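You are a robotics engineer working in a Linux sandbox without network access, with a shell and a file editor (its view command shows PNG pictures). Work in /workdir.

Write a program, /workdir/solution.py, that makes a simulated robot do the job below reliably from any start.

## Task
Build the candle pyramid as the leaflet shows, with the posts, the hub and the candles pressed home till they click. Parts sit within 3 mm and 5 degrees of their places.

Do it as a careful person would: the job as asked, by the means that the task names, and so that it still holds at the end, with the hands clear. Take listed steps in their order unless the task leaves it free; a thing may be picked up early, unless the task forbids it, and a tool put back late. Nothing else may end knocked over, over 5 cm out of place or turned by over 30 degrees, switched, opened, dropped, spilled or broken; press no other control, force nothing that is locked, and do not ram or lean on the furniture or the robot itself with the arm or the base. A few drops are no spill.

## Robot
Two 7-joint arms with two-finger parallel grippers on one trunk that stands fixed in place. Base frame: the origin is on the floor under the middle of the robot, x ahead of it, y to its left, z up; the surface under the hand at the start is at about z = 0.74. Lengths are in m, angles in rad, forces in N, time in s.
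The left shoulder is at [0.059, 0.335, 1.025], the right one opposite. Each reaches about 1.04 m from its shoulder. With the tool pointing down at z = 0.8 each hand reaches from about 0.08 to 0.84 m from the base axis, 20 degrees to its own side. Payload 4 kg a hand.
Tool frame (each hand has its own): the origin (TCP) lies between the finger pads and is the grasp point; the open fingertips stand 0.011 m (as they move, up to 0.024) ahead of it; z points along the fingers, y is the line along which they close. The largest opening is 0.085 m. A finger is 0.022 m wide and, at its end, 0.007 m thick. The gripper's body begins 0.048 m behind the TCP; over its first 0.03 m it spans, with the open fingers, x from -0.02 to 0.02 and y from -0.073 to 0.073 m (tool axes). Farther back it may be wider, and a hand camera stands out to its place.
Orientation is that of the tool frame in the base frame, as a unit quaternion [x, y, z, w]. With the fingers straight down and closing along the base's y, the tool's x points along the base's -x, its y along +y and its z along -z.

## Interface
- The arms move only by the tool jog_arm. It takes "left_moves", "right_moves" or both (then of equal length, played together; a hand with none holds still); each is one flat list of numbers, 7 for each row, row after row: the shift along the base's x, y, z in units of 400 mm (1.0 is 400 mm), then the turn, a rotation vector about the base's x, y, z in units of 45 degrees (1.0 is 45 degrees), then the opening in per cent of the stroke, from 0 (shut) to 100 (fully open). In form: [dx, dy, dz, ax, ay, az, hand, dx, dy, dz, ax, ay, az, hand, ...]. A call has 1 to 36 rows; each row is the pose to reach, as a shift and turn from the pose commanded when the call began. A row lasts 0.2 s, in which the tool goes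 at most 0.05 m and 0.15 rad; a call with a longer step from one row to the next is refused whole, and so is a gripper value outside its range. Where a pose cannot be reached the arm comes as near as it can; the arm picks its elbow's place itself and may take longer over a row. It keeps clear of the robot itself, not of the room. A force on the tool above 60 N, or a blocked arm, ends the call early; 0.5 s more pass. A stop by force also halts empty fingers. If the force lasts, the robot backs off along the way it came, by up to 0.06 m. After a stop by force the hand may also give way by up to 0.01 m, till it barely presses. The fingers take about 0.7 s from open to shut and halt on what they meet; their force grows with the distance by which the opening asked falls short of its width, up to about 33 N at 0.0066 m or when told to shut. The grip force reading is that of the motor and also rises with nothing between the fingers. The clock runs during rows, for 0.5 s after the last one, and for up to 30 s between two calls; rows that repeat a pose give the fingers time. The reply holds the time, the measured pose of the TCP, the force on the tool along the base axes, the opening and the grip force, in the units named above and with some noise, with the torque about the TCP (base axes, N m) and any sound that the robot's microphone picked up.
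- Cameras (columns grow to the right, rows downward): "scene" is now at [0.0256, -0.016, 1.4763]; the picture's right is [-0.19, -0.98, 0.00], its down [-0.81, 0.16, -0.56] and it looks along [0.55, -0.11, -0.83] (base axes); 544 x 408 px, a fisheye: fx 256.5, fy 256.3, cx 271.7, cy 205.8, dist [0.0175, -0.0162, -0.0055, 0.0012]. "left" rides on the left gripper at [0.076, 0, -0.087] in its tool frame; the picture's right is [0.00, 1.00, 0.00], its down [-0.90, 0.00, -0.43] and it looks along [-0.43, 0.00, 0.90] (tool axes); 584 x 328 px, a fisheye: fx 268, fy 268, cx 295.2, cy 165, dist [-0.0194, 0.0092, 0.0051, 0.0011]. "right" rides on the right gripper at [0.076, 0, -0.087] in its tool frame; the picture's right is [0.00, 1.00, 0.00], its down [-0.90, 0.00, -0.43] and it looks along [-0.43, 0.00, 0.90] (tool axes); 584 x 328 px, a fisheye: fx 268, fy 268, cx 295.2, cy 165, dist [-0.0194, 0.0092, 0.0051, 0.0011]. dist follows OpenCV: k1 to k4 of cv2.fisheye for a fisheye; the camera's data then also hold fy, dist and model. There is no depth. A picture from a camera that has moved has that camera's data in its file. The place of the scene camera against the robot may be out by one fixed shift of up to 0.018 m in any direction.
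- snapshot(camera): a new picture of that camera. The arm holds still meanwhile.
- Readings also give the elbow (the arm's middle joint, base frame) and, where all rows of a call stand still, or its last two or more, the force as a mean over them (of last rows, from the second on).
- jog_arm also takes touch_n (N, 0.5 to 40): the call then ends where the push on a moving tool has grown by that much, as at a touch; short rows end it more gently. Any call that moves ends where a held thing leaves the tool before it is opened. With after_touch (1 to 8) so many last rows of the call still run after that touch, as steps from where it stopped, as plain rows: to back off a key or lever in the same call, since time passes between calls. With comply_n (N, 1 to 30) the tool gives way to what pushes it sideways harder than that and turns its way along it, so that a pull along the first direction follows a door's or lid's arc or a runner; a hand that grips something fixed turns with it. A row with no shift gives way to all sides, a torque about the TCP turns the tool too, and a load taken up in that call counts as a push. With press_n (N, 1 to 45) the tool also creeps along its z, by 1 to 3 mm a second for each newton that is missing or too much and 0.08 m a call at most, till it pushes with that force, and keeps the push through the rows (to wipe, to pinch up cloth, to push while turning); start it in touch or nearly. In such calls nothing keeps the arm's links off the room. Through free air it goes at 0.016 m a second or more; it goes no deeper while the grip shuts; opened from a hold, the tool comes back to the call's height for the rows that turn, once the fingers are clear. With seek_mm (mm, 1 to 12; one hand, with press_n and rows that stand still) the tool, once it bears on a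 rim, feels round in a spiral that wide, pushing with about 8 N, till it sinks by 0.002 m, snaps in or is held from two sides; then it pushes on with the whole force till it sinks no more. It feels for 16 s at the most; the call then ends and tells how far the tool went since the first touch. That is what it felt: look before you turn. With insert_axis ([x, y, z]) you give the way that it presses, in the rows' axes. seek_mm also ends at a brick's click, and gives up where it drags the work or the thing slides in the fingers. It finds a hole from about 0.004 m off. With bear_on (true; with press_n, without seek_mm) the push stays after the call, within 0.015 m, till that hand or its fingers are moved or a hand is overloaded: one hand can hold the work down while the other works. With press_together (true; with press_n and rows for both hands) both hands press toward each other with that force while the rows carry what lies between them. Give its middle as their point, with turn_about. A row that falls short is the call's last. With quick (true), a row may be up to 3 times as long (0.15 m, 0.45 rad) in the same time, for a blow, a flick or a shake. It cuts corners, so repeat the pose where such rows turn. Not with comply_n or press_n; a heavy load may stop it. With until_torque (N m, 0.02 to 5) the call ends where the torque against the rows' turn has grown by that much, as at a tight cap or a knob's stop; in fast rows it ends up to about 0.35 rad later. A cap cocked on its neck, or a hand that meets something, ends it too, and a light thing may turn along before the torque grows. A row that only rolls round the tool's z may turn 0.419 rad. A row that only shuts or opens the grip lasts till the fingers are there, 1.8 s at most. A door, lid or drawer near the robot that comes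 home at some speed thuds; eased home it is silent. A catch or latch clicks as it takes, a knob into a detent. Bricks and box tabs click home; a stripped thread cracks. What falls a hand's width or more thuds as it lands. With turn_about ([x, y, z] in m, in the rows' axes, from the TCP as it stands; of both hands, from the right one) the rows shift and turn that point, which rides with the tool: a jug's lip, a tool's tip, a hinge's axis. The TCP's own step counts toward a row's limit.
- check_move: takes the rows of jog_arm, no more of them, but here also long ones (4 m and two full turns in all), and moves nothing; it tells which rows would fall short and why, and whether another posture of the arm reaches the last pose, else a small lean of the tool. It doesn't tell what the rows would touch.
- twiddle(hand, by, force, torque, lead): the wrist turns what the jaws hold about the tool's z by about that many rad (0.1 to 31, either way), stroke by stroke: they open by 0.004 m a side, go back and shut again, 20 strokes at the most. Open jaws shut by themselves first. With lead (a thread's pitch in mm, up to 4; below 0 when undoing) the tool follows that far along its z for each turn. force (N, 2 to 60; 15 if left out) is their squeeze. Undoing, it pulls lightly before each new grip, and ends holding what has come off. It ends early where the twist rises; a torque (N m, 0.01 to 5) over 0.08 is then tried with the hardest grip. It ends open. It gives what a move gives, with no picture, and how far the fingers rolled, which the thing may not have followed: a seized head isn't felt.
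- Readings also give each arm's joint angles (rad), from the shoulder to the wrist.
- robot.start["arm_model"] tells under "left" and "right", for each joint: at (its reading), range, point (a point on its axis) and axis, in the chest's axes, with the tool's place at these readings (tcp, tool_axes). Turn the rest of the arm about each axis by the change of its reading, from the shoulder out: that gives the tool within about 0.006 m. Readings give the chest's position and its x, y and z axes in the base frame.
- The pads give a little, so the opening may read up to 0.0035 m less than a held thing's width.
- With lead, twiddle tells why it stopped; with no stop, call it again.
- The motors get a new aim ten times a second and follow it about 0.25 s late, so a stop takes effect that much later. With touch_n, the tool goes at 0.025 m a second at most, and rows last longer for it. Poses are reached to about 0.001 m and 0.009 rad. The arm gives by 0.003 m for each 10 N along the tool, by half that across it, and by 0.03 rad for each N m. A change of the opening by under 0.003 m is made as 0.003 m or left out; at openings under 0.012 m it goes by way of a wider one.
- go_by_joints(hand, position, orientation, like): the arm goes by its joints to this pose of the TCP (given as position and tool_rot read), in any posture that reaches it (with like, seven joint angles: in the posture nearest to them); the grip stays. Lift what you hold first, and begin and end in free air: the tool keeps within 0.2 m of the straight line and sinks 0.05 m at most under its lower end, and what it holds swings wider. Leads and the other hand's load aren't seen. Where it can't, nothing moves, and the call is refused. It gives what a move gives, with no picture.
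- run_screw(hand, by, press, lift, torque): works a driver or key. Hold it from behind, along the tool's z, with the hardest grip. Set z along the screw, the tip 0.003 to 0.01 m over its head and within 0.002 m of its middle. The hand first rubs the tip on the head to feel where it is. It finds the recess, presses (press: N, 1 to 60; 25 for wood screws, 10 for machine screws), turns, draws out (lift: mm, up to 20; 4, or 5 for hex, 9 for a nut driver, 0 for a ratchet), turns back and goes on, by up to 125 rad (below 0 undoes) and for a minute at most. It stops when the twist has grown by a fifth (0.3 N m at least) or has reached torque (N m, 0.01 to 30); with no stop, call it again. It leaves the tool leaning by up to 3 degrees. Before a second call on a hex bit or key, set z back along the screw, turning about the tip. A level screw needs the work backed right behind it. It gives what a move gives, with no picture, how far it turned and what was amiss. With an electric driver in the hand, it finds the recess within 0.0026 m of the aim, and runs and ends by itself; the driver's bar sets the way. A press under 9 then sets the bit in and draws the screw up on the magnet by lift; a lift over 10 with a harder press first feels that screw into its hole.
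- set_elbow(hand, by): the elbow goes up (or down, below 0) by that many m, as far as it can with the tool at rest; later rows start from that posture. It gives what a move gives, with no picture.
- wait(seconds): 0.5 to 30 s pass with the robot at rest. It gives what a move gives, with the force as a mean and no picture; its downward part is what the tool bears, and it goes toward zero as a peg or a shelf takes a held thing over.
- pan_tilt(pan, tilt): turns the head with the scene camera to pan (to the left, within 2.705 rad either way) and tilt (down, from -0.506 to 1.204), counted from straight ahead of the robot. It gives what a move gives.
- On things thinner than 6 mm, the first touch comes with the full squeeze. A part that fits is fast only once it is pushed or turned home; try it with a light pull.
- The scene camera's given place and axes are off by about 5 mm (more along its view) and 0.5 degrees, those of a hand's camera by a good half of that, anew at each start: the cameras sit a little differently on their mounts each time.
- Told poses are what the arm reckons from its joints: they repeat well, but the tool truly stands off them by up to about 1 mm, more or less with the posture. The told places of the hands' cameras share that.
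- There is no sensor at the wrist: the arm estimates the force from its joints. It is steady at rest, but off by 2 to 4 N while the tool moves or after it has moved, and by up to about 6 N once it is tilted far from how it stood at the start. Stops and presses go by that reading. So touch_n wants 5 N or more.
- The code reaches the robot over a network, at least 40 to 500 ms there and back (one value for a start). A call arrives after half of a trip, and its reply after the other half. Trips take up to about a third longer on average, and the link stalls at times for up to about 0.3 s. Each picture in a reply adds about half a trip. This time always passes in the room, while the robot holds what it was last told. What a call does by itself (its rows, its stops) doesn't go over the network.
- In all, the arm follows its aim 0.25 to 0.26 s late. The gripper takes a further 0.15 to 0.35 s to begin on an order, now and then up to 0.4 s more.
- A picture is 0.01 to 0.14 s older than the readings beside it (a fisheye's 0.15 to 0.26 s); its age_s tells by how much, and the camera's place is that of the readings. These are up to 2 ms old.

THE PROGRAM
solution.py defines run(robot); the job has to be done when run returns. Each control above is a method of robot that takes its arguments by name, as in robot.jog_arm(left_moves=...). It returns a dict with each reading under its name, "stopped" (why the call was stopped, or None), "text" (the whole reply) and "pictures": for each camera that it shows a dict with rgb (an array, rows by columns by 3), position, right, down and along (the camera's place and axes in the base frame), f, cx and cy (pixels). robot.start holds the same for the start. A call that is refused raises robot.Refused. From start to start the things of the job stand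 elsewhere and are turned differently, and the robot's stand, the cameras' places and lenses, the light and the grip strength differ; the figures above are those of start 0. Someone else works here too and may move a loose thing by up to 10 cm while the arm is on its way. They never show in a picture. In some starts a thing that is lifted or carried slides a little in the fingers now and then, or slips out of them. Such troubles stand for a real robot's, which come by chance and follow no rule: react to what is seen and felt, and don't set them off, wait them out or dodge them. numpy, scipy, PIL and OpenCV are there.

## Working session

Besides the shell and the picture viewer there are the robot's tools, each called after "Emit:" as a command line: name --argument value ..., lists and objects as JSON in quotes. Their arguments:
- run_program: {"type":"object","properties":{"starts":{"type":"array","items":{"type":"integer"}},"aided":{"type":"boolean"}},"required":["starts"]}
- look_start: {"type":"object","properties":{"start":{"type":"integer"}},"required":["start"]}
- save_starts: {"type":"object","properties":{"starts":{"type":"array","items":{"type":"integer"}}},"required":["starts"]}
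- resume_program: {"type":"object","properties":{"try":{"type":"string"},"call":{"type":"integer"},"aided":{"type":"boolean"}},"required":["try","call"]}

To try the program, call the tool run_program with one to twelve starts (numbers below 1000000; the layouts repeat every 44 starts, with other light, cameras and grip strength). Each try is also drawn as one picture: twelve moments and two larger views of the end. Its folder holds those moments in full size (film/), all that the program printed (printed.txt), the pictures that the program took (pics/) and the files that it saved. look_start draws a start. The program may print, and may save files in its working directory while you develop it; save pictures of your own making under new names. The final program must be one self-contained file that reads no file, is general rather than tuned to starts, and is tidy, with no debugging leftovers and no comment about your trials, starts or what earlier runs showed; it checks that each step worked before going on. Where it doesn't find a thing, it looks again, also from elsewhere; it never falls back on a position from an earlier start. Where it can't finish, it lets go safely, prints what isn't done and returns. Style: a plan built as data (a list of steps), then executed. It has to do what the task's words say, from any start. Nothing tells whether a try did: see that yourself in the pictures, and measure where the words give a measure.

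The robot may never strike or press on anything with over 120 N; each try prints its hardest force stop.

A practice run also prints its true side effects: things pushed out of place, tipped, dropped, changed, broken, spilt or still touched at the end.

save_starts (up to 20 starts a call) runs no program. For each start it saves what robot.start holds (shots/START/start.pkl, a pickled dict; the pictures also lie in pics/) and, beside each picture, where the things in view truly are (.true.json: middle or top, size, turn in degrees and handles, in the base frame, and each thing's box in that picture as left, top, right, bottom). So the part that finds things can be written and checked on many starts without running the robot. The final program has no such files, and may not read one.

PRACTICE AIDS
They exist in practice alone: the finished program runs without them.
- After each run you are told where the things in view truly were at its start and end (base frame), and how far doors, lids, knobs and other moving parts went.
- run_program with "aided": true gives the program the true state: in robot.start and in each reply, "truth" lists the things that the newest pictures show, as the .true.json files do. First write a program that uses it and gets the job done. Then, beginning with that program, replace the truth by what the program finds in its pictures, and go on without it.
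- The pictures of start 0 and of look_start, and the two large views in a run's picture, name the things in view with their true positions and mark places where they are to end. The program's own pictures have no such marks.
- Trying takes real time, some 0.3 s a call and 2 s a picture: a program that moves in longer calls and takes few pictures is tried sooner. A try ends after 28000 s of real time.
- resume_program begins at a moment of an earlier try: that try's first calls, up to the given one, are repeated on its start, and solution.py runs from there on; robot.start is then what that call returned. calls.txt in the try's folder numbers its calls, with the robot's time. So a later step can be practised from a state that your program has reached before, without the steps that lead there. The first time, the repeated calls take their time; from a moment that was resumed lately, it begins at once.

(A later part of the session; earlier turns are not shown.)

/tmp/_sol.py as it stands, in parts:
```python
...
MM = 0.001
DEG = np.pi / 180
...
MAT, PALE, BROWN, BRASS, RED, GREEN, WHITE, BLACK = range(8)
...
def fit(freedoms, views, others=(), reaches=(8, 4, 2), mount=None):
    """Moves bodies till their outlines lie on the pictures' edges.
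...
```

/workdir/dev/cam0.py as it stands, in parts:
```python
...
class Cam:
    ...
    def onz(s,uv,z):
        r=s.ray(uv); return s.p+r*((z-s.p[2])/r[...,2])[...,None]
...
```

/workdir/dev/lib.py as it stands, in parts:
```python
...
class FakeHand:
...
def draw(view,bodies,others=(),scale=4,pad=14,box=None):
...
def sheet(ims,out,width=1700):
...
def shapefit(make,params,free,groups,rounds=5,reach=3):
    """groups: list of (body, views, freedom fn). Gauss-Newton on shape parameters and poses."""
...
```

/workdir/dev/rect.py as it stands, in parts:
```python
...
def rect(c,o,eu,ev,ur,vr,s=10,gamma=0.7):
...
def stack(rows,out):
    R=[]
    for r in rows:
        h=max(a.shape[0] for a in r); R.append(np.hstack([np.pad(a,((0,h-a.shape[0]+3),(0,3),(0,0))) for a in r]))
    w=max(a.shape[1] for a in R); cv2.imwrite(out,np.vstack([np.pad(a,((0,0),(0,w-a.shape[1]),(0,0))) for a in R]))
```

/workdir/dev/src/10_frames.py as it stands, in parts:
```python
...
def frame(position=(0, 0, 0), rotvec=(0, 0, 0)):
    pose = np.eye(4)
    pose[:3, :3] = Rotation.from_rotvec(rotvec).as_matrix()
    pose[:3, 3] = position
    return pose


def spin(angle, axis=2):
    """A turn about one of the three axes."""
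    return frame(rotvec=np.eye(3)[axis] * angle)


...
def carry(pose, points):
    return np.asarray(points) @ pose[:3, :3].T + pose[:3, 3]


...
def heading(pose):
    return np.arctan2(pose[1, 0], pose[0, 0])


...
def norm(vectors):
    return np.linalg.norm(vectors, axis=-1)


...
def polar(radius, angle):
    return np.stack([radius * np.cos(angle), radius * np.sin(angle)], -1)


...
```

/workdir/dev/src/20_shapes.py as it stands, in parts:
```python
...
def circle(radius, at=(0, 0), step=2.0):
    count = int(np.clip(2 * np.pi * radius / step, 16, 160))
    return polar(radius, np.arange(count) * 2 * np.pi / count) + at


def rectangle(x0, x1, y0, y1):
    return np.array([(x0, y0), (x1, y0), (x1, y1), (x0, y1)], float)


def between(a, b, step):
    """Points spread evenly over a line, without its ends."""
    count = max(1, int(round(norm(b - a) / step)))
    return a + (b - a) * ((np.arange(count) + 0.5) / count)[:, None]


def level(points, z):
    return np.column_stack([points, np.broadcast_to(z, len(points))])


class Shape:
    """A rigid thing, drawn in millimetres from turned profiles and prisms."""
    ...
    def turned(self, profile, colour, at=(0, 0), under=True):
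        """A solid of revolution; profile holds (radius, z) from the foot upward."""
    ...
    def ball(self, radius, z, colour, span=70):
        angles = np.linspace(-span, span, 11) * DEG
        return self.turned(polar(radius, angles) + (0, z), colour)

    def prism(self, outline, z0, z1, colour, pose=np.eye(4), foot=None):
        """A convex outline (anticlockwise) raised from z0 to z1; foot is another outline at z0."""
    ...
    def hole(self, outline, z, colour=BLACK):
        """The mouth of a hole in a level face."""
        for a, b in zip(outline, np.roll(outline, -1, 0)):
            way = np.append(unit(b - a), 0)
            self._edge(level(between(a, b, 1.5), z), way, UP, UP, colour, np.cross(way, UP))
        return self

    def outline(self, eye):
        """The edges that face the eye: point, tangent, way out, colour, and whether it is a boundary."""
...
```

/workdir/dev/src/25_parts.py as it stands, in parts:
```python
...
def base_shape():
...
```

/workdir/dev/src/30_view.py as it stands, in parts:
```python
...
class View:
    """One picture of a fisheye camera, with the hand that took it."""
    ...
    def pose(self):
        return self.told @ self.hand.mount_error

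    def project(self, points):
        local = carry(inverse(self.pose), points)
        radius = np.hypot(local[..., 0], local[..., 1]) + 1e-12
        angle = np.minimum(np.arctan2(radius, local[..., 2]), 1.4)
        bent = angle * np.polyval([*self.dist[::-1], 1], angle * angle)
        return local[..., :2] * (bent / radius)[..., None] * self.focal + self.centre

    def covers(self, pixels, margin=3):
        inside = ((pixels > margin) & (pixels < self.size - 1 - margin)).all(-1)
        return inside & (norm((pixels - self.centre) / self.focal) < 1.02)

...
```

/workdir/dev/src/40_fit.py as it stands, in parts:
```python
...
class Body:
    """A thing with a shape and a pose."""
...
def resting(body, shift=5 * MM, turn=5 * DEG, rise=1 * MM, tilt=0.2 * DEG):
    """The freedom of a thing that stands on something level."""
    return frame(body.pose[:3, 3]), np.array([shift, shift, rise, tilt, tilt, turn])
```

View /workdir/start0/pics/000_scene.png

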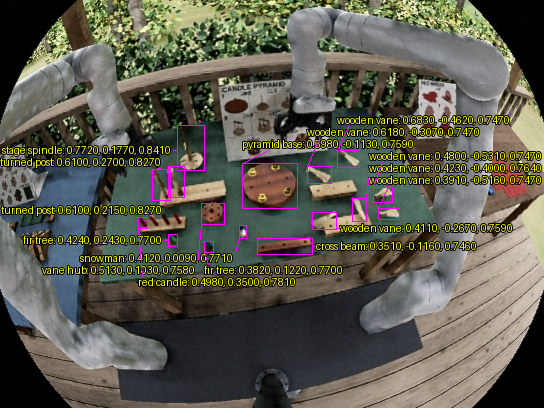

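```bash
cd /workdir; ls v pics start0/pics runs/004_start0 runs/004_start0/pics; cat shots/0/pics/*scene*.true.json | head -c 5000; python3 -c "
import pickle
s=pickle.load(open('shots/0/start.pkl','rb'))
print(s.keys()); print(s['arm_model'])"
```

```text
pics:

runs/004_start0:
calls.txt
film
film.png
pics
printed.txt
solution.py

runs/004_start0/pics:
000_left.json
000_left.png
000_right.json
000_right.png
000_scene.json
000_scene.png
002_right.json
002_right.png
004_right.json
004_right.png
006_right.json
006_right.png
009_right.json
009_right.png
011_right.json
011_right.png
013_right.json
013_right.png
016_right.json
016_right.png
018_right.json
018_right.png
020_right.json
020_right.png
023_right.json
023_right.png
026_left.json
026_left.png
029_left.json
029_left.png
031_left.json
031_left.png
033_left.json
033_left.png
036_left.json
036_left.png
038_left.json
038_left.png

start0/pics:
000_left.json
000_left.png
000_right.json
000_right.png
000_scene.json
000_scene.png

v:
a.png
b-1.png
b.png
b1.png
c.png
{"time_s": 0.0, "things": [{"name": "pyramid base", "centre": [0.598, -0.113, 0.759], "size": [0.2, 0.2, 0.038], "yaw": -82.0, "tilt": 0, "foot_top_z": [0.74, 0.778], "box": [242, 163, 297, 208]}, {"name": "stage spindle", "centre": [0.772, 0.177, 0.841], "size": [0.094, 0.094, 0.203], "yaw": -163.0, "tilt": 0, "foot_top_z": [0.74, 0.943], "box": [177, 125, 204, 170]}, {"name": "snowman", "centre": [0.412, 0.009, 0.771], "size": [0.023, 0.023, 0.063], "yaw": -18.0, "tilt": 0, "foot_top_z": [0.74, 0.803], "box": [239, 225, 246, 238]}, {"name": "fir tree", "centre": [0.424, 0.243, 0.77], "size": [0.024, 0.024, 0.06], "yaw": 26.0, "tilt": 0, "foot_top_z": [0.74, 0.8], "box": [168, 234, 177, 246]}, {"name": "fir tree", "centre": [0.382, 0.122, 0.77], "size": [0.024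, 0.024, 0.06], "yaw": -101.0, "tilt": 0, "foot_top_z": [0.74, 0.8], "box": [204, 241, 213, 252]}, {"name": "cross beam", "centre": [0.351, -0.116, 0.746], "size": [0.17, 0.026, 0.012], "yaw": 88.0, "tilt": 0, "foot_top_z": [0.74, 0.752], "box": [257, 238, 312, 254]}, {"name": "wooden vane", "centre": [0.411, -0.267, 0.759], "size": [0.094, 0.036, 0.03], "yaw": 114.0, "tilt": 18, "foot_top_z": [0.735, 0.784], "box": [312, 212, 336, 229]}, {"name": "wooden vane", "centre": [0.391, -0.516, 0.747], "size": [0.094, 0.036, 0.03], "yaw": -86.0, "tilt": 32, "foot_top_z": [0.716, 0.777], "box": [378, 208, 399, 219]}, {"name": "wooden vane", "centre": [0.423, -0.4, 0.764], "size": [0.094, 0.036, 0.03], "yaw": 0.0, "tilt": 2, "foot_top_z": [0.747, 0.78], "box": [352, 198, 366, 221]}, {"name": "wooden vane", "centre": [0.48, -0.531, 0.747], "size": [0.094, 0.036, 0.03], "yaw": -70.0, "tilt": 32, "foot_top_z": [0.716, 0.777], "box": [373, 187, 392, 202]}, {"name": "wooden vane", "centre": [0.618, -0.307, 0.747], "size": [0.094, 0.036, 0.03], "yaw": -131.0, "tilt": 32, "foot_top_z": [0.716, 0.777], "box": [307, 166, 331, 183]}, {"name": "wooden vane", "centre": [0.683, -0.462, 0.747], "size": [0.094, 0.036, 0.03], "yaw": -140.0, "tilt": 32, "foot_top_z": [0.716, 0.777], "box": [337, 150, 359, 167]}, {"name": "turned post", "centre": [0.61, 0.27, 0.827], "size": [0.02, 0.02, 0.165], "yaw": -90.0, "tilt": 0, "foot_top_z": [0.745, 0.91], "box": [152, 169, 170, 200]}, {"name": "turned post", "centre": [0.61, 0.215, 0.827], "size": [0.02, 0.02, 0.165], "yaw": -90.0, "tilt": 0, "foot_top_z": [0.745, 0.91], "box": [168, 166, 184, 197]}, {"name": "vane hub", "centre": [0.513, 0.103, 0.758], "size": [0.076, 0.076, 0.036], "yaw": 173.0, "tilt": 0, "foot_top_z": [0.74, 0.776], "box": [201, 203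, 224, 224]}, {"name": "red candle", "centre": [0.498, 0.35, 0.781], "size": [0.014, 0.014, 0.074], "yaw": -94.0, "tilt": 0, "foot_top_z": [0.744, 0.818], "box": [138, 217, 147, 228]}]}dict_keys(['stopped', 'text', 'time', 'left_position', 'left_tool_rot', 'left_ft_force', 'left_moment', 'left_opening', 'left_finger_force', 'left_joint angles', 'left_elbow', 'right_position', 'right_tool_rot', 'right_ft_force', 'right_moment', 'right_opening', 'right_finger_force', 'right_joint angles', 'right_elbow', 'chest position', 'chest axes', 'head pan, tilt', 'pictures', 'arm_model'])
{'left': {'at': [-0.23928, 0.37176, -0.62465, 1.47934, 0.21904, 1.36223, 2.74191], 'range': [[-3.05433, 3.05433], [-2.19911, 2.19911], [-3.05433, 3.05433], [0.03491, 2.53073], [-3.05433, 3.05433], [-2.04204, 2.04204], [-3.05433, 3.05433]], 'point': [[0.06, 0.33, -0.1284], [0.0587, 0.3352, 0.0], [0.1315, 0.3595, 0.196], [0.2035, 0.3718, 0.3934], [0.3893, 0.2868, 0.3513], [0.4847, 0.2465, 0.3293], [0.4845, 0.2464, 0.1618]], 'axis': [[0.0, 0.0, -1.0], [-0.237, 0.9715, 0.0], [0.3529, 0.0861, 0.9317], [0.337, 0.9172, -0.2124], [0.9015, -0.3795, -0.2083], [0.388, 0.9217, 0.0001], [-0.0011, 0.0006, -1.0]], 'slides': [False, False, False, False, False, False, False], 'tcp': [0.4843, 0.2465, 0.0198], 'tool_axes': [[-1.0, -0.0012, 0.0011], [-0.0012, 1.0, 0.0006], [-0.0011, 0.0006, -1.0]]}, 'right': {'at': [-0.2056, 0.5435, -0.87755, 1.35542, 0.41329, 1.43065, 2.48622], 'range': [[-3.05433, 3.05433], [-2.19911, 2.19911], [-3.05433, 3.05433], [0.03491, 2.53073], [-3.05433, 3.05433], [-2.04204, 2.04204], [-3.05433, 3.05433]], 'point': [[0.06, -0.33, -0.1284], [0.0589, -0.3353, 0.0], [0.1641, -0.3637, 0.1801], [0.2674, -0.3811, 0.3626], [0.4276, -0.2503, 0.336], [0.5106, -0.1862, 0.3212], [0.5105, -0.1861, 0.1537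]], 'axis': [[0.0, 0.0, 1.0], [0.2041, 0.979, 0.0], [-0.5063, 0.1056, -0.8559], [-0.5141, 0.7599, 0.3978], [-0.7846, -0.604, 0.1399], [-0.61, 0.7924, 0.0002], [0.0003, -0.0001, 1.0]], 'slides': [False, False, False, False, False, False, False], 'tcp': [0.5104, -0.1861, 0.0117], 'tool_axes': [[-1.0, -0.0006, 0.0003], [-0.0006, 1.0, 0.0001], [-0.0003, 0.0001, -1.0]]}}
```

```bash
cd /workdir/dev; cat rect.py cam0.py; cat ../runs/004_start0/solution.py | tail -30; python3 -c "
import pickle
for r in ('005','006','007'):
    L=pickle.load(open(f'../runs/{r}_start0/log.pkl','rb')); print(r,[(i,p['hand'][0],p['tag']) for i,p in enumerate(L)])
"
```

```text
from cam0 import *
def rect(c,o,eu,ev,ur,vr,s=10,gamma=0.7):
    u=np.arange(ur[0],ur[1],1/s); v=np.arange(vr[0],vr[1],1/s); U,V=np.meshgrid(u,v)
    uv=c.proj(np.array(o)+(U[...,None]*np.array(eu)+V[...,None]*np.array(ev))/1000).astype(np.float32)
    im=cv2.remap(np.ascontiguousarray(c.rgb[...,::-1]),uv[...,0],uv[...,1],cv2.INTER_CUBIC)
    im=(255*(im/255.)**gamma).astype(np.uint8); ov=im.copy()
    for x in range(int(np.ceil(ur[0]/5))*5,int(ur[1]),5):
        X=int(round((x-ur[0])*s)); cv2.line(ov,(X,0),(X,im.shape[0]),(255,255,0),1)
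        if x%10==0: cv2.putText(im,str(x),(X+2,12),0,0.42,(255,255,255),1); cv2.putText(ov,str(x),(X+2,12),0,0.42,(255,255,255),1)
    for y in range(int(np.ceil(vr[0]/5))*5,int(vr[1]),5):
        Y=int(round((y-vr[0])*s)); cv2.line(ov,(0,Y),(im.shape[1],Y),(255,255,0),1)
        if y%10==0: cv2.putText(im,str(y),(2,Y-2),0,0.42,(255,255,255),1); cv2.putText(ov,str(y),(2,Y-2),0,0.42,(255,255,255),1)
    return cv2.addWeighted(im,0.7,ov,0.3,0)
def stack(rows,out):
    R=[]
    for r in rows:
        h=max(a.shape[0] for a in r); R.append(np.hstack([np.pad(a,((0,h-a.shape[0]+3),(0,3),(0,0))) for a in r]))
    w=max(a.shape[1] for a in R); cv2.imwrite(out,np.vstack([np.pad(a,((0,0),(0,w-a.shape[1]),(0,0))) for a in R]))
import numpy as np, cv2, pickle
from scipy.spatial.transform import Rotation as Rot
from scipy.optimize import least_squares
class Cam:
    def __init__(s,pic,cal=np.zeros(6)):
        s.pic=pic; s.rgb=pic['rgb']
        R=np.array([pic['right'],pic['down'],pic['along']]).T
        u,_,v=np.linalg.svd(R); R=u@v
        s.R=R@Rot.from_rotvec(cal[3:]).as_matrix(); s.p=np.array(pic['position'])+R@cal[:3]
        s.f=np.array([pic['f'],pic['fy']]); s.c=np.array([pic['cx'],pic['cy']]); s.k=np.array(pic['dist'])
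    def proj(s,P):
        q=(np.asarray(P)-s.p)@s.R; r=np.hypot(q[...,0],q[...,1])+1e-12; t=np.arctan2(r,q[...,2]); t2=t*t
        d=t*(1+t2*(s.k[0]+t2*(s.k[1]+t2*(s.k[2]+t2*s.k[3]))))
        return q[...,:2]*(d/r)[...,None]*s.f+s.c
    def ray(s,uv):
        m=(np.asarray(uv,float)-s.c)/s.f; d=np.linalg.norm(m,axis=-1)+1e-12; t=d.copy()
        for _ in range(8):
            t2=t*t; t=d/(1+t2*(s.k[0]+t2*(s.k[1]+t2*(s.k[2]+t2*s.k[3]))))
        return np.concatenate([m*(np.sin(t)/d)[...,None],np.cos(t)[...,None]],-1)@s.R.T
    def onz(s,uv,z):
        r=s.ray(uv); return s.p+r*((z-s.p[2])/r[...,2])[...,None]
def blob(c,uv,r=7):
    g=c.rgb[...,0].astype(float)
    for it in range(4):
        x,y=np.round(uv).astype(int)
        if not(r<x<g.shape[1]-r-1 and r<y<g.shape[0]-r-1): return None
        w=g[y-r:y+r+1,x-r:x+r+1]; lo=np.percentile(w,2); hi=np.percentile(w,75)
        if lo>0.4*hi: return None
        m=np.clip((0.75*(hi-lo)-(w-lo))/(0.5*(hi-lo)),0,1)
        Y,X=np.mgrid[y-r:y+r+1,x-r:x+r+1]; uv=np.array([(m*X).sum(),(m*Y).sum()])/m.sum()
    return uv
    def go(s,p,R=None,**k):
        R=s.R if R is None else R
        p=np.array(p,float)
        d=p-s.p; w=(R*s.R.inv()).as_rotvec()
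        n=int(max(1,np.ceil(np.linalg.norm(d)/0.04),np.ceil(np.linalg.norm(w)/0.13)))
        rows=[]
        for i in range(1,n+1): rows+=list(d*i/n/0.4)+list(w*i/n/(np.pi/4))+[s.g]
        o=s.r.jog_arm(**{s.n+'_moves':[float(x) for x in rows]},**k)
        s.p=p; s.R=R
        print(o['time'],o[s.n+'_position'],o['stopped'],list(o))
        return o
DOWN=Rot.from_quat([0,1,0,0])
def run(robot):
    R=Arm(robot,'right'); L=Arm(robot,'left')
    def snap(c):
        o=robot.snapshot(camera=c); print('snap',o['text'],list(o))
    for p,t in [((0.66,-0.12,0.98),35),((0.72,-0.06,0.97),35),((0.72,-0.18,0.97),35),((0.72,-0.18,0.89),35),((0.72,-0.06,0.89),35)]:
        R.go(p,Rot.from_euler('y',-t,degrees=True)*DOWN); snap('right')
    R.go((0.6,-0.113,0.86),DOWN); snap('right')
    R.go((0.62,-0.307,0.80),DOWN); snap('right')
    R.go((0.43,-0.40,0.82),DOWN); snap('right')
    R.go((0.43,-0.27,0.82),DOWN); snap('right')
    R.go((0.36,-0.116,0.82),DOWN); snap('right')
    L.go((0.5,0.103,1.0),DOWN); 
    L.go((0.5,0.103,0.81),DOWN); snap('left')
    L.go((0.42,0.009,0.83),DOWN); snap('left')
    L.go((0.39,0.122,0.83),DOWN); snap('left')
    L.go((0.48,0.29,0.85),DOWN); snap('left')
    L.go((0.55,0.24,0.95),DOWN); snap('left')
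    L.go((0.70,0.18,0.99),DOWN); snap('left')
005 [(0, 'r', 'base'), (1, 'r', 'base'), (2, 'r', 'base'), (3, 'r', 'base'), (4, 'r', 'base'), (5, 'r', 'base'), (6, 'l', 'base'), (7, 'l', 'base'), (8, 'l', 'base'), (9, 'l', 'base'), (10, 'l', 'base'), (11, 'l', 'base')]
006 [(0, 'r', 'base'), (1, 'r', 'base'), (2, 'r', 'base'), (3, 'r', 'base'), (4, 'r', 'base'), (5, 'r', 'base'), (6, 'r', 'base'), (7, 'r', 'base'), (8, 'r', 'base'), (9, 'r', 'base2'), (10, 'r', 'vane lying'), (11, 'r', 'vane lying'), (12, 'r', 'vane lying'), (13, 'r', 'vane lying'), (14, 'r', 'vane lying'), (15, 'r', 'vane lying'), (16, 'r', 'vane lying'), (17, 'r', 'vane rack'), (18, 'r', 'vane rack'), (19, 'r', 'vane rack'), (20, 'r', 'vane rack'), (21, 'l', 'post gripped'), (22, 'l', 'post held'), (23, 'r', 'post'), (24, 'r', 'post'), (25, 'r', 'post'), (26, 'r', 'post'), (27, 'r', 'post end'), (28, 'l', 'post back'), (29, 'l', 'candle gripped'), (30, 'l', 'candle held'), (31, 'r', 'candle'), (32, 'r', 'candle'), (33, 'r', 'candle end'), (34, 'l', 'candle back'), (35, 'l', 'hub gripped'), (36, 'l', 'hub held'), (37, 'r', 'hub'), (38, 'r', 'hub'), (39, 'r', 'hub end'), (40, 'l', 'hub back'), (41, 'l', 'snowman gripped'), (42, 'l', 'snowman held'), (43, 'r', 'snowman'), (44, 'r', 'snowman'), (45, 'r', 'snowman end'), (46, 'l', 'snowman back'), (47, 'l', 'tree gripped'), (48, 'l', 'tree held'), (49, 'r', 'tree'), (50, 'r', 'tree'), (51, 'r', 'tree end'), (52, 'l', 'tree back'), (53, 'l', 'spindle gripped'), (54, 'l', 'spindle held'), (55, 'r', 'spindle'), (56, 'r', 'spindle'), (57, 'r', 'spindle'), (58, 'r', 'spindle'), (59, 'r', 'spindle end'), (60, 'l', 'spindle back')]
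007 [(0, 'r', 'post'), (1, 'r', 'post'), (2, 'r', 'post'), (3, 'r', 'candle'), (4, 'r', 'hub'), (5, 'r', 'snowman'), (6, 'r', 'tree'), (7, 'r', 'spindle'), (8, 'r', 'spindle'), (9, 'r', 'spindle'), (10, 'r', 'beam'), (11, 'r', 'beam'), (12, 'r', 'cup'), (13, 'r', 'cup'), (14, 'r', 'hub top'), (15, 'r', 'vane before'), (16, 'r', 'vane gripped'), (17, 'r', 'vane held'), (18, 'l', 'vane side'), (19, 'l', 'gripper side'), (20, 'l', 'gripper back'), (21, 'l', 'vane end'), (22, 'l', 'gripper open')]
```

```bash
cd /workdir/dev; cat > t8.py <<'E'
from rect import *
s=pickle.load(open('../shots/0/start.pkl','rb'))
L=pickle.load(open('../runs/006_start0/log.pkl','rb'))
calR=np.load('calR.npy')
a=rect(Cam(s['pictures']['left'],np.array([5,1,-1.4,0,0,0])*1e-3),(0,0,0.76),(0,-1,0),(-1,0,0),(-450,-40),(-800,-440),2.0)
b=rect(Cam(L[18],calR),(0,0,0.76),(0,-1,0),(-1,0,0),(220,520),(-560,-320),2.8)
stack([[a,b]],'../v/a.png')
E
python3 t8.py
```

```text
(no output)
```

View /workdir/v/a.png

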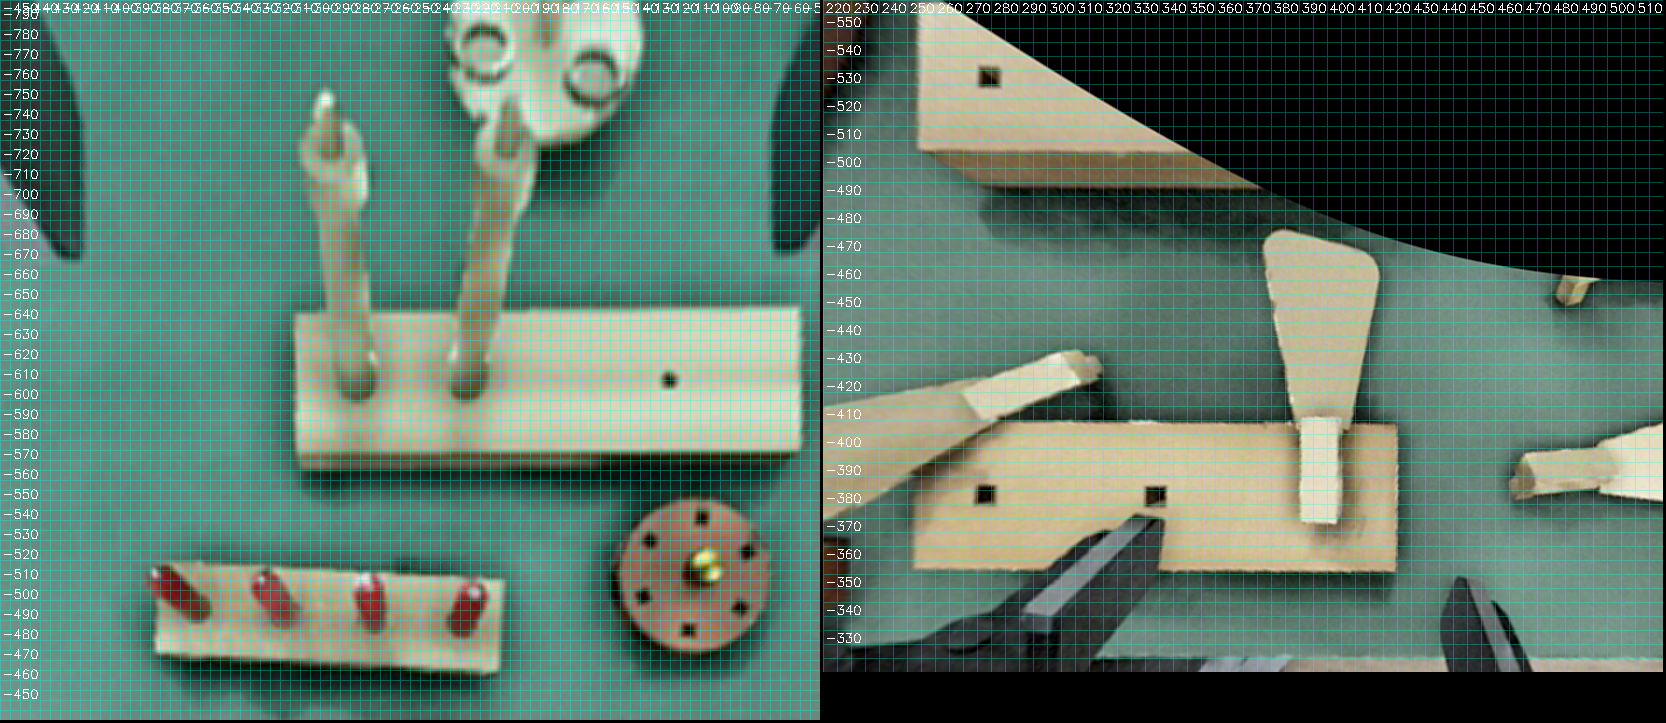

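```bash
cd /workdir/dev; cat > t9.py <<'E'
from lib import *
HR=FakeHand(np.load('calR.npy')); HL=FakeHand(np.array([5,1,-1.4,0,0,0])*1e-3)
L5=pickle.load(open('../runs/005_start0/log.pkl','rb'));L=pickle.load(open('../runs/006_start0/log.pkl','rb'));L7=pickle.load(open('../runs/007_start0/log.pkl','rb'))
def ld(n,run='004_start0'):
    p=json.load(open(f'../runs/{run}/pics/{n}.json')); p['rgb']=cv2.imread(f'../runs/{run}/pics/{n}.png')[...,::-1]; return p
mk=lambda p:View(p,HR if p['hand']=='right' else HL)
VR=[mk(p) for p in L[:10]]; VL=[mk(p) for p in L5[6:12]]
def base2(R=100,top=23.5,ch=2,cx=44.7,cy=63.9,fl=15,flh=25,cup=11,cuph=38,inner=7.4,ph=5.2,px=68,ch2=2,mid=3.9):
    shape = Shape(4).turned([(R, 0), (R, top-ch), (R-ch2, top)], BROWN)
    shape.step = 2
    shape.hole(circle(mid), top)
    for at in [(px,0),(-px,0)]: shape.hole(circle(ph, at), top)
    for at in [(cx,cy),(-cx,cy),(cx,-cy),(-cx,-cy)]:
        shape.turned([(fl, top), (fl, flh), (cup, flh), (cup, cuph)], BRASS, at, under=False)
        shape.hole(circle(inner, at), cuph)
    return shape
b=Body('base',base_shape(),frame((0.5976,-0.1129,0.74),(0,0,97.5*DEG)))
M=np.array([3*MM]*3+[.3*DEG]*3)
fit({b:resting(b,rise=.01*MM)},VR,reaches=(4,2,2),mount=M)
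import inspect
par={k:p.default for k,p in inspect.signature(base2).parameters.items()}
V7=[mk(p) for p in L7[12:14]]
par=shapefit(base2,par,list(par),[(b,VR+V7,lambda b:resting(b,rise=.01*MM))],rounds=6,reach=3)
print(b.pose[:3,3]*1000,heading(b.pose)/DEG)
sheet([draw(V7[0],[b],scale=2.5),draw(V7[1],[b],scale=2.5)],'../v/a.png')
E
python3 t9.py
```

```text
R=100.79(0.06), top=24.00(0.07), ch=6.17(0.20), cx=46.40(0.03), cy=63.95(0.03), fl=15.05(0.03), flh=25.28(0.06), cup=10.63(0.03), cuph=38.00(0.04), inner=7.52(0.04), ph=5.13(0.06), px=68.95(0.09), ch2=4.18(0.14), mid=3.96(0.09) support [np.float64(0.69)]
[ 597.61 -112.99  740.01] 97.79714649273862
```

View /workdir/v/a.png

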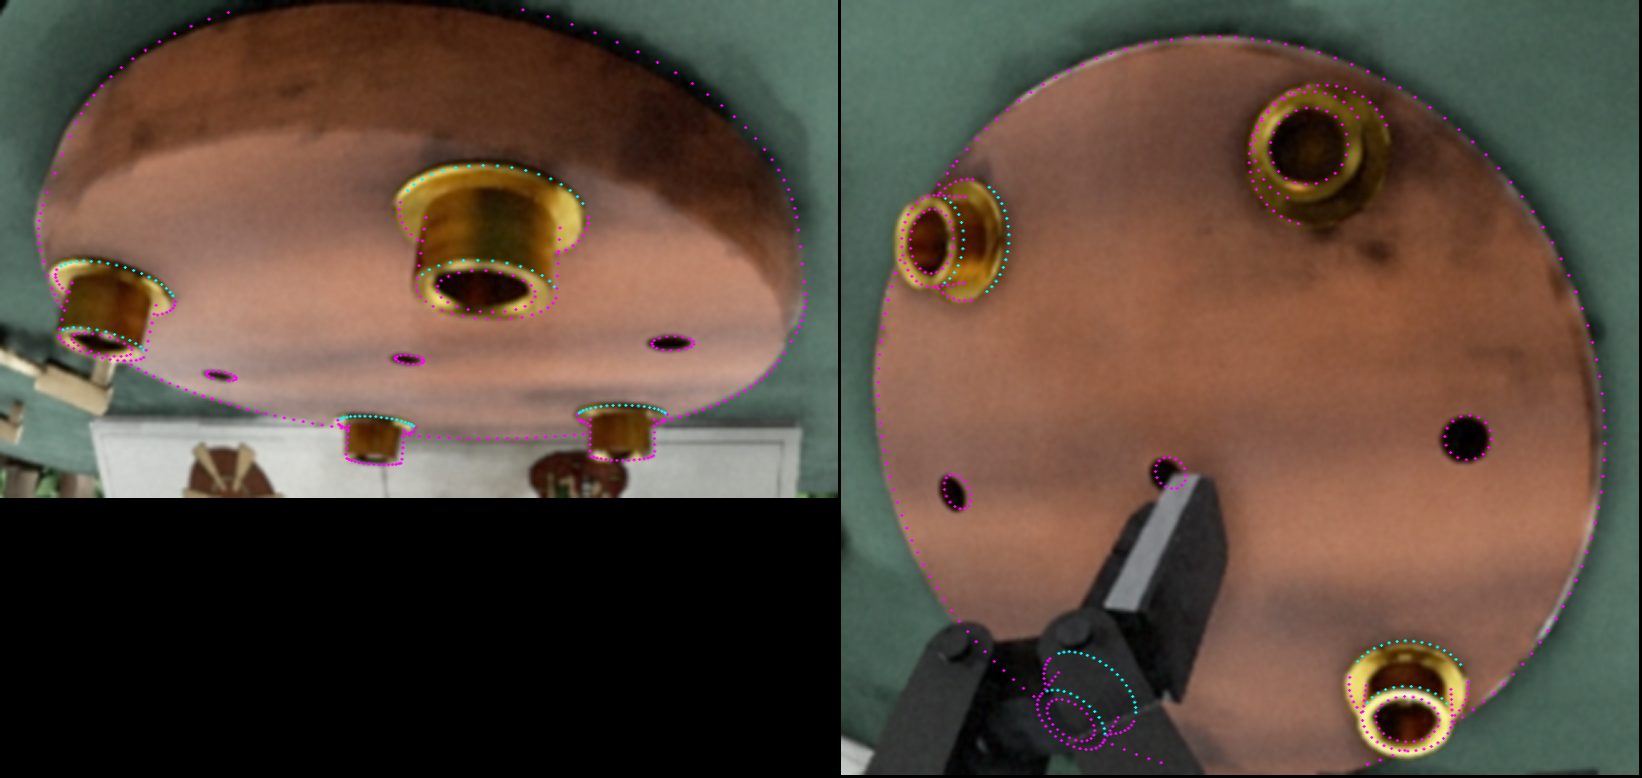

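```bash
cd /workdir/dev; python3 - <<'E'
import json,glob,collections
S=collections.defaultdict(set)
for f in glob.glob('../shots/*/pics/*.true.json'):
    for t in json.load(open(f))['things']: S[t['name']].add(tuple(t['size']))
print(dict(S))
E
cat > t10.py <<'E'
from lib import *
import inspect
HR=FakeHand(np.load('calR.npy')); HL=FakeHand(np.array([5,1,-1.4,0,0,0])*1e-3)
L5=pickle.load(open('../runs/005_start0/log.pkl','rb'));L=pickle.load(open('../runs/006_start0/log.pkl','rb'));L7=pickle.load(open('../runs/007_start0/log.pkl','rb'))
def ld(n,run='004_start0'):
    p=json.load(open(f'../runs/{run}/pics/{n}.json')); p['rgb']=cv2.imread(f'../runs/{run}/pics/{n}.png')[...,::-1]; p['hand']=n[4:]; return p
mk=lambda p:View(p,HR if p['hand']=='right' else HL)
def rack(l=85,w=25,h=20): return Shape(3).prism(rectangle(-l,l,-w,w),0,h,PALE)
fr=lambda b:resting(b,rise=.01*MM)
ims=[]
Lv=[mk(ld(n)) for n in ('000_left','026_left','033_left','036_left','038_left')]+[mk(L[i]) for i in (21,29,35,53)]
Rv=[mk(ld(n)) for n in ('000_right','016_right','018_right','020_right')]+[mk(p) for p in L[10:21]]
for nm,par,pos,yaw,V in (('post',dict(l=125,w=35,h=20),(0.61,0.175),90,Lv),('cand',dict(l=85,w=22,h=20),(0.492,0.283),86,Lv),('vane',dict(l=85,w=25,h=20),(0.381,-0.338),90,Rv)):
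    b=Body(nm,rack(**par),frame((*pos,0.74),(0,0,yaw*DEG)))
    fit({b:fr(b)},V,reaches=(8,4,2))
    shapefit(rack,par,list(par),[(b,V,fr)],rounds=8,reach=4); print(b.pose[:3,3]*1000,heading(b.pose)/DEG)
    ims+=[draw(v,[b],scale=1.3) for v in V[1:4]]
P=[ld(f'{i:03d}_right') for i in (0,2,6,9)]
for p in P: ims.append(p['rgb'][...,::-1])
sheet(ims,'../v/a.png')
E
python3 t10.py
```

```text
{'pyramid base': {(0.2, 0.2, 0.038)}, 'stage spindle': {(0.094, 0.094, 0.203)}, 'snowman': {(0.023, 0.023, 0.063)}, 'fir tree': {(0.024, 0.024, 0.06)}, 'cross beam': {(0.17, 0.026, 0.012)}, 'wooden vane': {(0.094, 0.036, 0.03)}, 'turned post': {(0.02, 0.02, 0.165)}, 'vane hub': {(0.076, 0.076, 0.036)}, 'red candle': {(0.014, 0.014, 0.074)}}
l=125.06(0.09), w=34.67(0.06), h=22.80(0.10) support [np.float64(0.54)]
[609.05 176.95 740.01] 90.34098121308887
l=84.35(0.15), w=22.14(0.05), h=21.33(0.16) support [np.float64(0.48)]
[492.24 287.07 740.  ] 86.76600967795066
l=84.99(0.09), w=25.73(0.04), h=21.38(0.07) support [np.float64(0.54)]
[ 381.99 -339.63  740.01] 89.81578449533788
```

View /workdir/v/a.png

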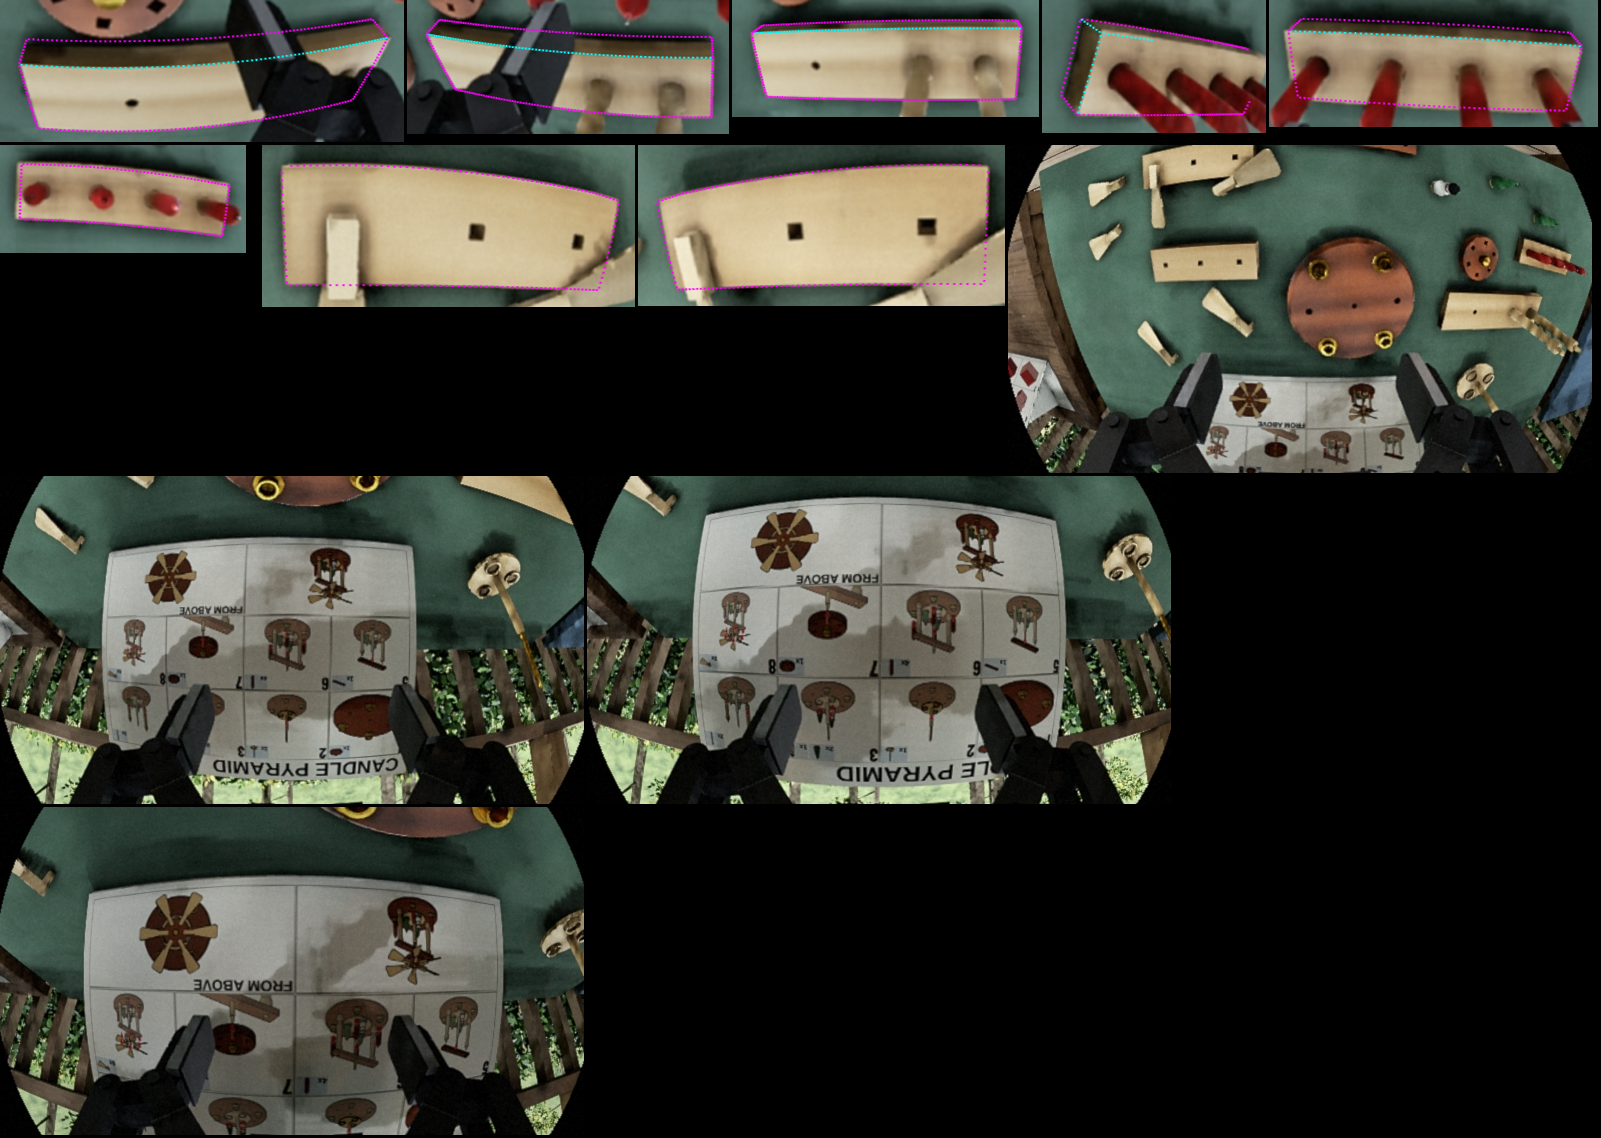

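```bash
cd /workdir/dev; cat > t11.py <<'E'
from lib import *
from cam0 import Cam
cal=np.load('calR.npy');HR=FakeHand(cal); HL=FakeHand(np.array([5,1,-1.4,0,0,0])*1e-3)
def ld(n,run='004_start0'):
    p=json.load(open(f'../runs/{run}/pics/{n}.json')); p['rgb']=cv2.imread(f'../runs/{run}/pics/{n}.png')[...,::-1]; p['hand']=n[4:]; return p
c=Cam(ld('002_right'),cal); A=c.onz([(110,72),(412,70)],0.741); print(A*1000)
c2=Cam(ld('009_right'),cal); print(c2.onz([(89,87),(499,93)],0.741)*1000)
def card(w=150,h=270,t=15):
    return Shape(6).prism(rectangle(0,1,-w,w),0,h,WHITE,spin(t*DEG,1))
V=[View(ld(f'{i:03d}_right'),HR) for i in (0,2,4,6,9,11,13)]
d=A[1]-A[0]; yaw=np.arctan2(d[1],d[0])-np.pi/2
best=[]
for t in (10,14,18,22,26):
  for h in (250,270,290):
    b=Body('c',card(norm(d)*500,h,t),frame((*A.mean(0)[:2],0.74),(0,0,yaw))); fit({b:resting(b,rise=.01*MM)},V,reaches=(4,2)); best.append((b.support,t,h))
print(sorted(best)[-3:]); _,t,h=max(best)
par=dict(w=norm(d)*500,h=h,t=t)
from scipy.optimize import minimize
def f(x):
    b.shape=card(*x); fit({b:resting(b,rise=.01*MM)},V,reaches=(3,2)); return -b.support
r=minimize(f,list(par.values()),method='Nelder-Mead',options=dict(maxfev=90,initial_simplex=np.array(list(par.values()))+np.vstack([np.zeros(3),np.diag([2,8,1.5])]))); f(r.x); print(r.x,r.fun,b.pose[:3,3]*1000,heading(b.pose)/DEG)
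ims=[draw(v,[b],scale=1,box=(0,0,584,328)) for v in V[:6]]
sheet(ims,'../v/a.png',1800)
E
python3 t11.py
```

```text
[[ 741.69 -385.87  741.  ]
 [ 759.77   34.14  741.  ]]
[[ 750.04 -395.91  741.  ]
 [ 761.74   37.47  741.  ]]
[(np.float64(0.4706426667658099), 14, 270), (np.float64(0.4785029429695617), 26, 250), (np.float64(0.530861919102054), 26, 270)]
[214.62 276.54  27.79] -0.5820633002693272 [ 752.9  -183.41  740.02] -1.1772600136721256
```

View /workdir/v/a.png

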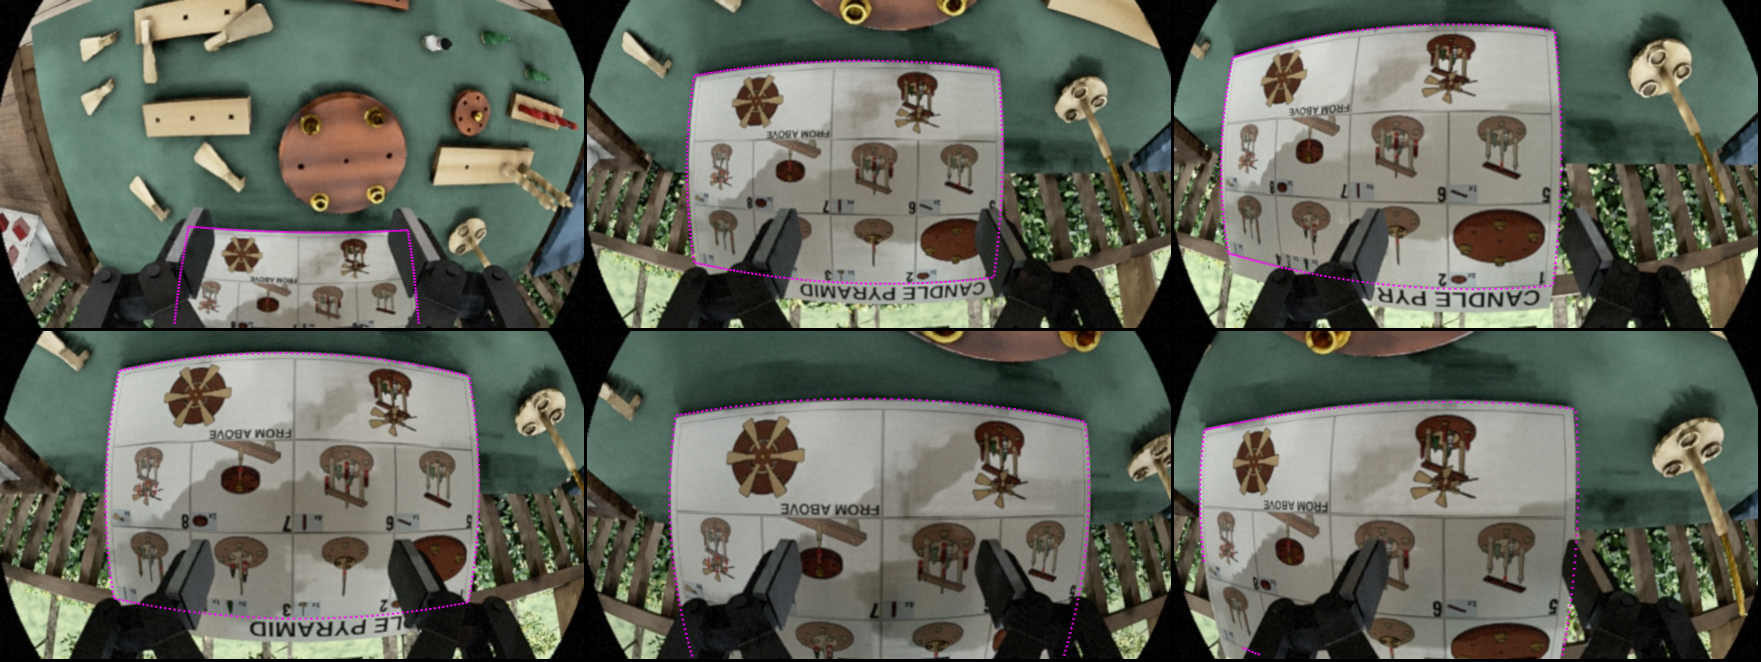

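```bash
cd /workdir/dev; cat > src/25_parts.py <<'E'
# ---------------------------------------------------------------- the kit

POST_SEATS = [(69, 0), (-69, 0)]
CUP_SEATS = polar(79, np.array([54, 126, 234, 306]) * DEG)
RING_SEATS = polar(30, np.array([0, 120, 240]) * DEG)
VANE_RADIUS = 27.5
BASE_TOP = 24
RACK_TOP = 22


def base_shape():
    shape = Shape(4).turned([(100, 0), (100, 18), (99, 22), (96, BASE_TOP)], BROWN)
    shape.step = 2
    shape.hole(circle(3.9), BASE_TOP)
    for at in POST_SEATS:
        shape.hole(circle(5.2, at), BASE_TOP)
    for at in CUP_SEATS:
        shape.turned([(15, BASE_TOP), (15, 25.3), (10.6, 25.3), (10.6, 38)], BRASS, at, under=False)
        shape.hole(circle(7.5, at), 38)
    return shape


def spindle_shape():
    shape = Shape().turned([(1.5, 0), (3.5, 3), (3.5, 16)], BRASS)
    shape.turned([(47, 16), (47, 22)], PALE)
    shape.turned([(6.5, 22), (6.5, 118), (4.5, 123)], PALE, under=False)
    shape.turned([(4, 123), (4, 188), (2.5, 189), (2.5, 200), (1, 203)], BRASS, under=False)
    for at in RING_SEATS:
        shape.turned([(14.5, 22), (14.5, 30)], PALE, at, under=False).hole(circle(11, at), 30, PALE)
    return shape


def snowman_shape():
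    shape = Shape().turned([(8, 0), (10, 2), (10, 8)], PALE)
    shape.ball(11.5, 16.5, WHITE).ball(9, 33.5, WHITE).ball(6.7, 47, WHITE, 55)
    shape.turned([(6.5, 40), (6.5, 43)], RED)
    return shape.turned([(8, 52.5), (8, 54), (5, 54), (5, 63)], BLACK)


def tree_shape():
    shape = Shape().turned([(8, 0), (10, 2), (10, 8)], PALE)
    tiers = [(12, 8), (6, 21.5), (10, 21.5), (5, 35), (8, 35), (4, 48), (6, 48), (0.5, 60)]
    return shape.turned(tiers, GREEN)


def post_shape():
    return Shape().turned([(3.5, 0), (5, 1.5), (5, 13), (10, 13), (10, 30), (7, 36), (9.5, 52), (7, 125),
                           (10, 130), (10, 149), (4, 149), (4, 160), (1.5, 165)], PALE)


def beam_shape():
    shape = Shape(3).prism(rectangle(-85, 85, -13, 13), 0, 12, BROWN)
    for at in POST_SEATS + [(0, 0)]:
        shape.hole(circle(4.4, at), 12)
    return shape


def candle_shape():
    return Shape().turned([(5.3, 0), (7, 2), (7, 66), (1.5, 74)], RED)


def hub_shape():
    shape = Shape().turned([(38, 0), (38, 20)], BROWN)
    shape.turned([(8, 20), (8, 31), (5, 35), (1, 36)], BRASS, under=False)
    mouth = level(rectangle(VANE_RADIUS - 3.5, VANE_RADIUS + 3.5, -3.5, 3.5), 0)
    for k in range(6):
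        shape.hole(carry(spin(k * 60 * DEG), mouth)[:, :2], 20)
    return shape


def vane_shape():
    """Its origin is where the peg leaves the root block; the blade points along x."""
    shape = Shape(1.5).prism(rectangle(-5.8, 28.8, -6, 6), 0, 12, PALE)
    square = rectangle(-3.3, 3.3, -3.3, 3.3)
    shape.prism(square, -11.8, 0, PALE).prism(square, -13.3, -11.8, PALE, foot=square * 0.7)
    half = [(25, 9.4), (82.9, 21.3), (86.3, 19.8), (89.4, 16.7), (90.5, 12.9)]
    blade = np.array([(x, -y) for x, y in half] + half[::-1])
    return shape.prism(blade, -0.8, 0.8, PALE, frame((0, 0, 6), (31.5 * DEG, 0, 0)))


def rack_shape(length, width):
    return Shape(3).prism(rectangle(-length / 2, length / 2, -width / 2, width / 2), 0, RACK_TOP, PALE)


def leaflet_shape():
    """A folded card; its origin is the middle of its front foot, and it leans back along x."""
    sheet = rectangle(0, 1, -215, 215)
    shape = Shape(8).prism(sheet, 0, 308, WHITE, spin(28 * DEG, 1))
    return shape.prism(sheet, 0, 308, WHITE, frame((289, 0, 0), (0, -28 * DEG, 0)))


E
cat > label.py <<'E'
from lib import *
_t,_p=Shape.turned,Shape.prism
def _add(s,pts,c): s.dense=np.vstack([getattr(s,'dense',np.zeros((0,4))),np.c_[pts*MM,np.full(len(pts),c)]])
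def turned(s,profile,colour,at=(0,0),under=True):
    o=np.array([(0,profile[0][1])]+list(profile)+[(0,profile[-1][1])],float); st=0.5 if o[:,0].max()<30 else 0.8
    for a,b in zip(o[:-1],o[1:]):
        for r,z in between(a,b,st):
            n=max(6,int(2*np.pi*r/st)); _add(s,level(polar(r,np.arange(n)*2*np.pi/n)+at,z),colour)
    return _t(s,profile,colour,at,under)
def prism(s,outline,z0,z1,colour,pose=np.eye(4),foot=None):
    st=0.5 if np.ptp(outline,axis=0).max()<100 else 1.0
    lo,hi=outline.min(0),outline.max(0); g=np.stack(np.meshgrid(np.arange(lo[0],hi[0],st),np.arange(lo[1],hi[1],st)),-1).reshape(-1,2)
    for a,b in zip(outline,np.roll(outline,-1,0)):
        g=g[(b-a)[0]*(g-a)[:,1]-(b-a)[1]*(g-a)[:,0]>=0]
        e=between(a,b,st); _add(s,carry(pose,np.vstack([level(e,z) for z in np.arange(z0,z1,st)])),colour)
    _add(s,carry(pose,np.vstack([level(g,z0),level(g,z1)])),colour)
    return _p(s,outline,z0,z1,colour,pose,foot)
Shape.turned,Shape.prism=turned,prism
def labels(view,bodies):
    """label image (-1 none) and owner image"""
    W,H=view.size; lab=np.full((H,W),-1); own=np.full((H,W),-1); P=[];C=[];O=[]
    for i,b in enumerate(bodies):
        P.append(carry(b.pose,b.shape.dense[:,:3]));C.append(b.shape.dense[:,3]);O.append(np.full(len(P[-1]),i))
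    P=np.vstack(P);C=np.concatenate(C);O=np.concatenate(O); px=view.project(P); ok=view.covers(px,0); d=norm(P-view.pose[:3,3])[ok]; o=np.argsort(-d)
    q=px[ok][o].round().astype(int); lab[q[:,1],q[:,0]]=C[ok][o]; own[q[:,1],q[:,0]]=O[ok][o]
    return lab,own
E
cat > t12.py <<'E'
from rect import *
L7=pickle.load(open('../runs/007_start0/log.pkl','rb'))
import cv2
ims=[cv2.resize(L7[i]['rgb'][...,::-1],None,fx=1.4,fy=1.4,interpolation=cv2.INTER_CUBIC) for i in (15,17,19,22)]
ims=[(255*(a/255.)**0.6).astype(np.uint8) for a in ims]
stack([ims[:2],ims[2:]],'../v/a.png')
E
python3 t12.py
```

```text
(no output)
```

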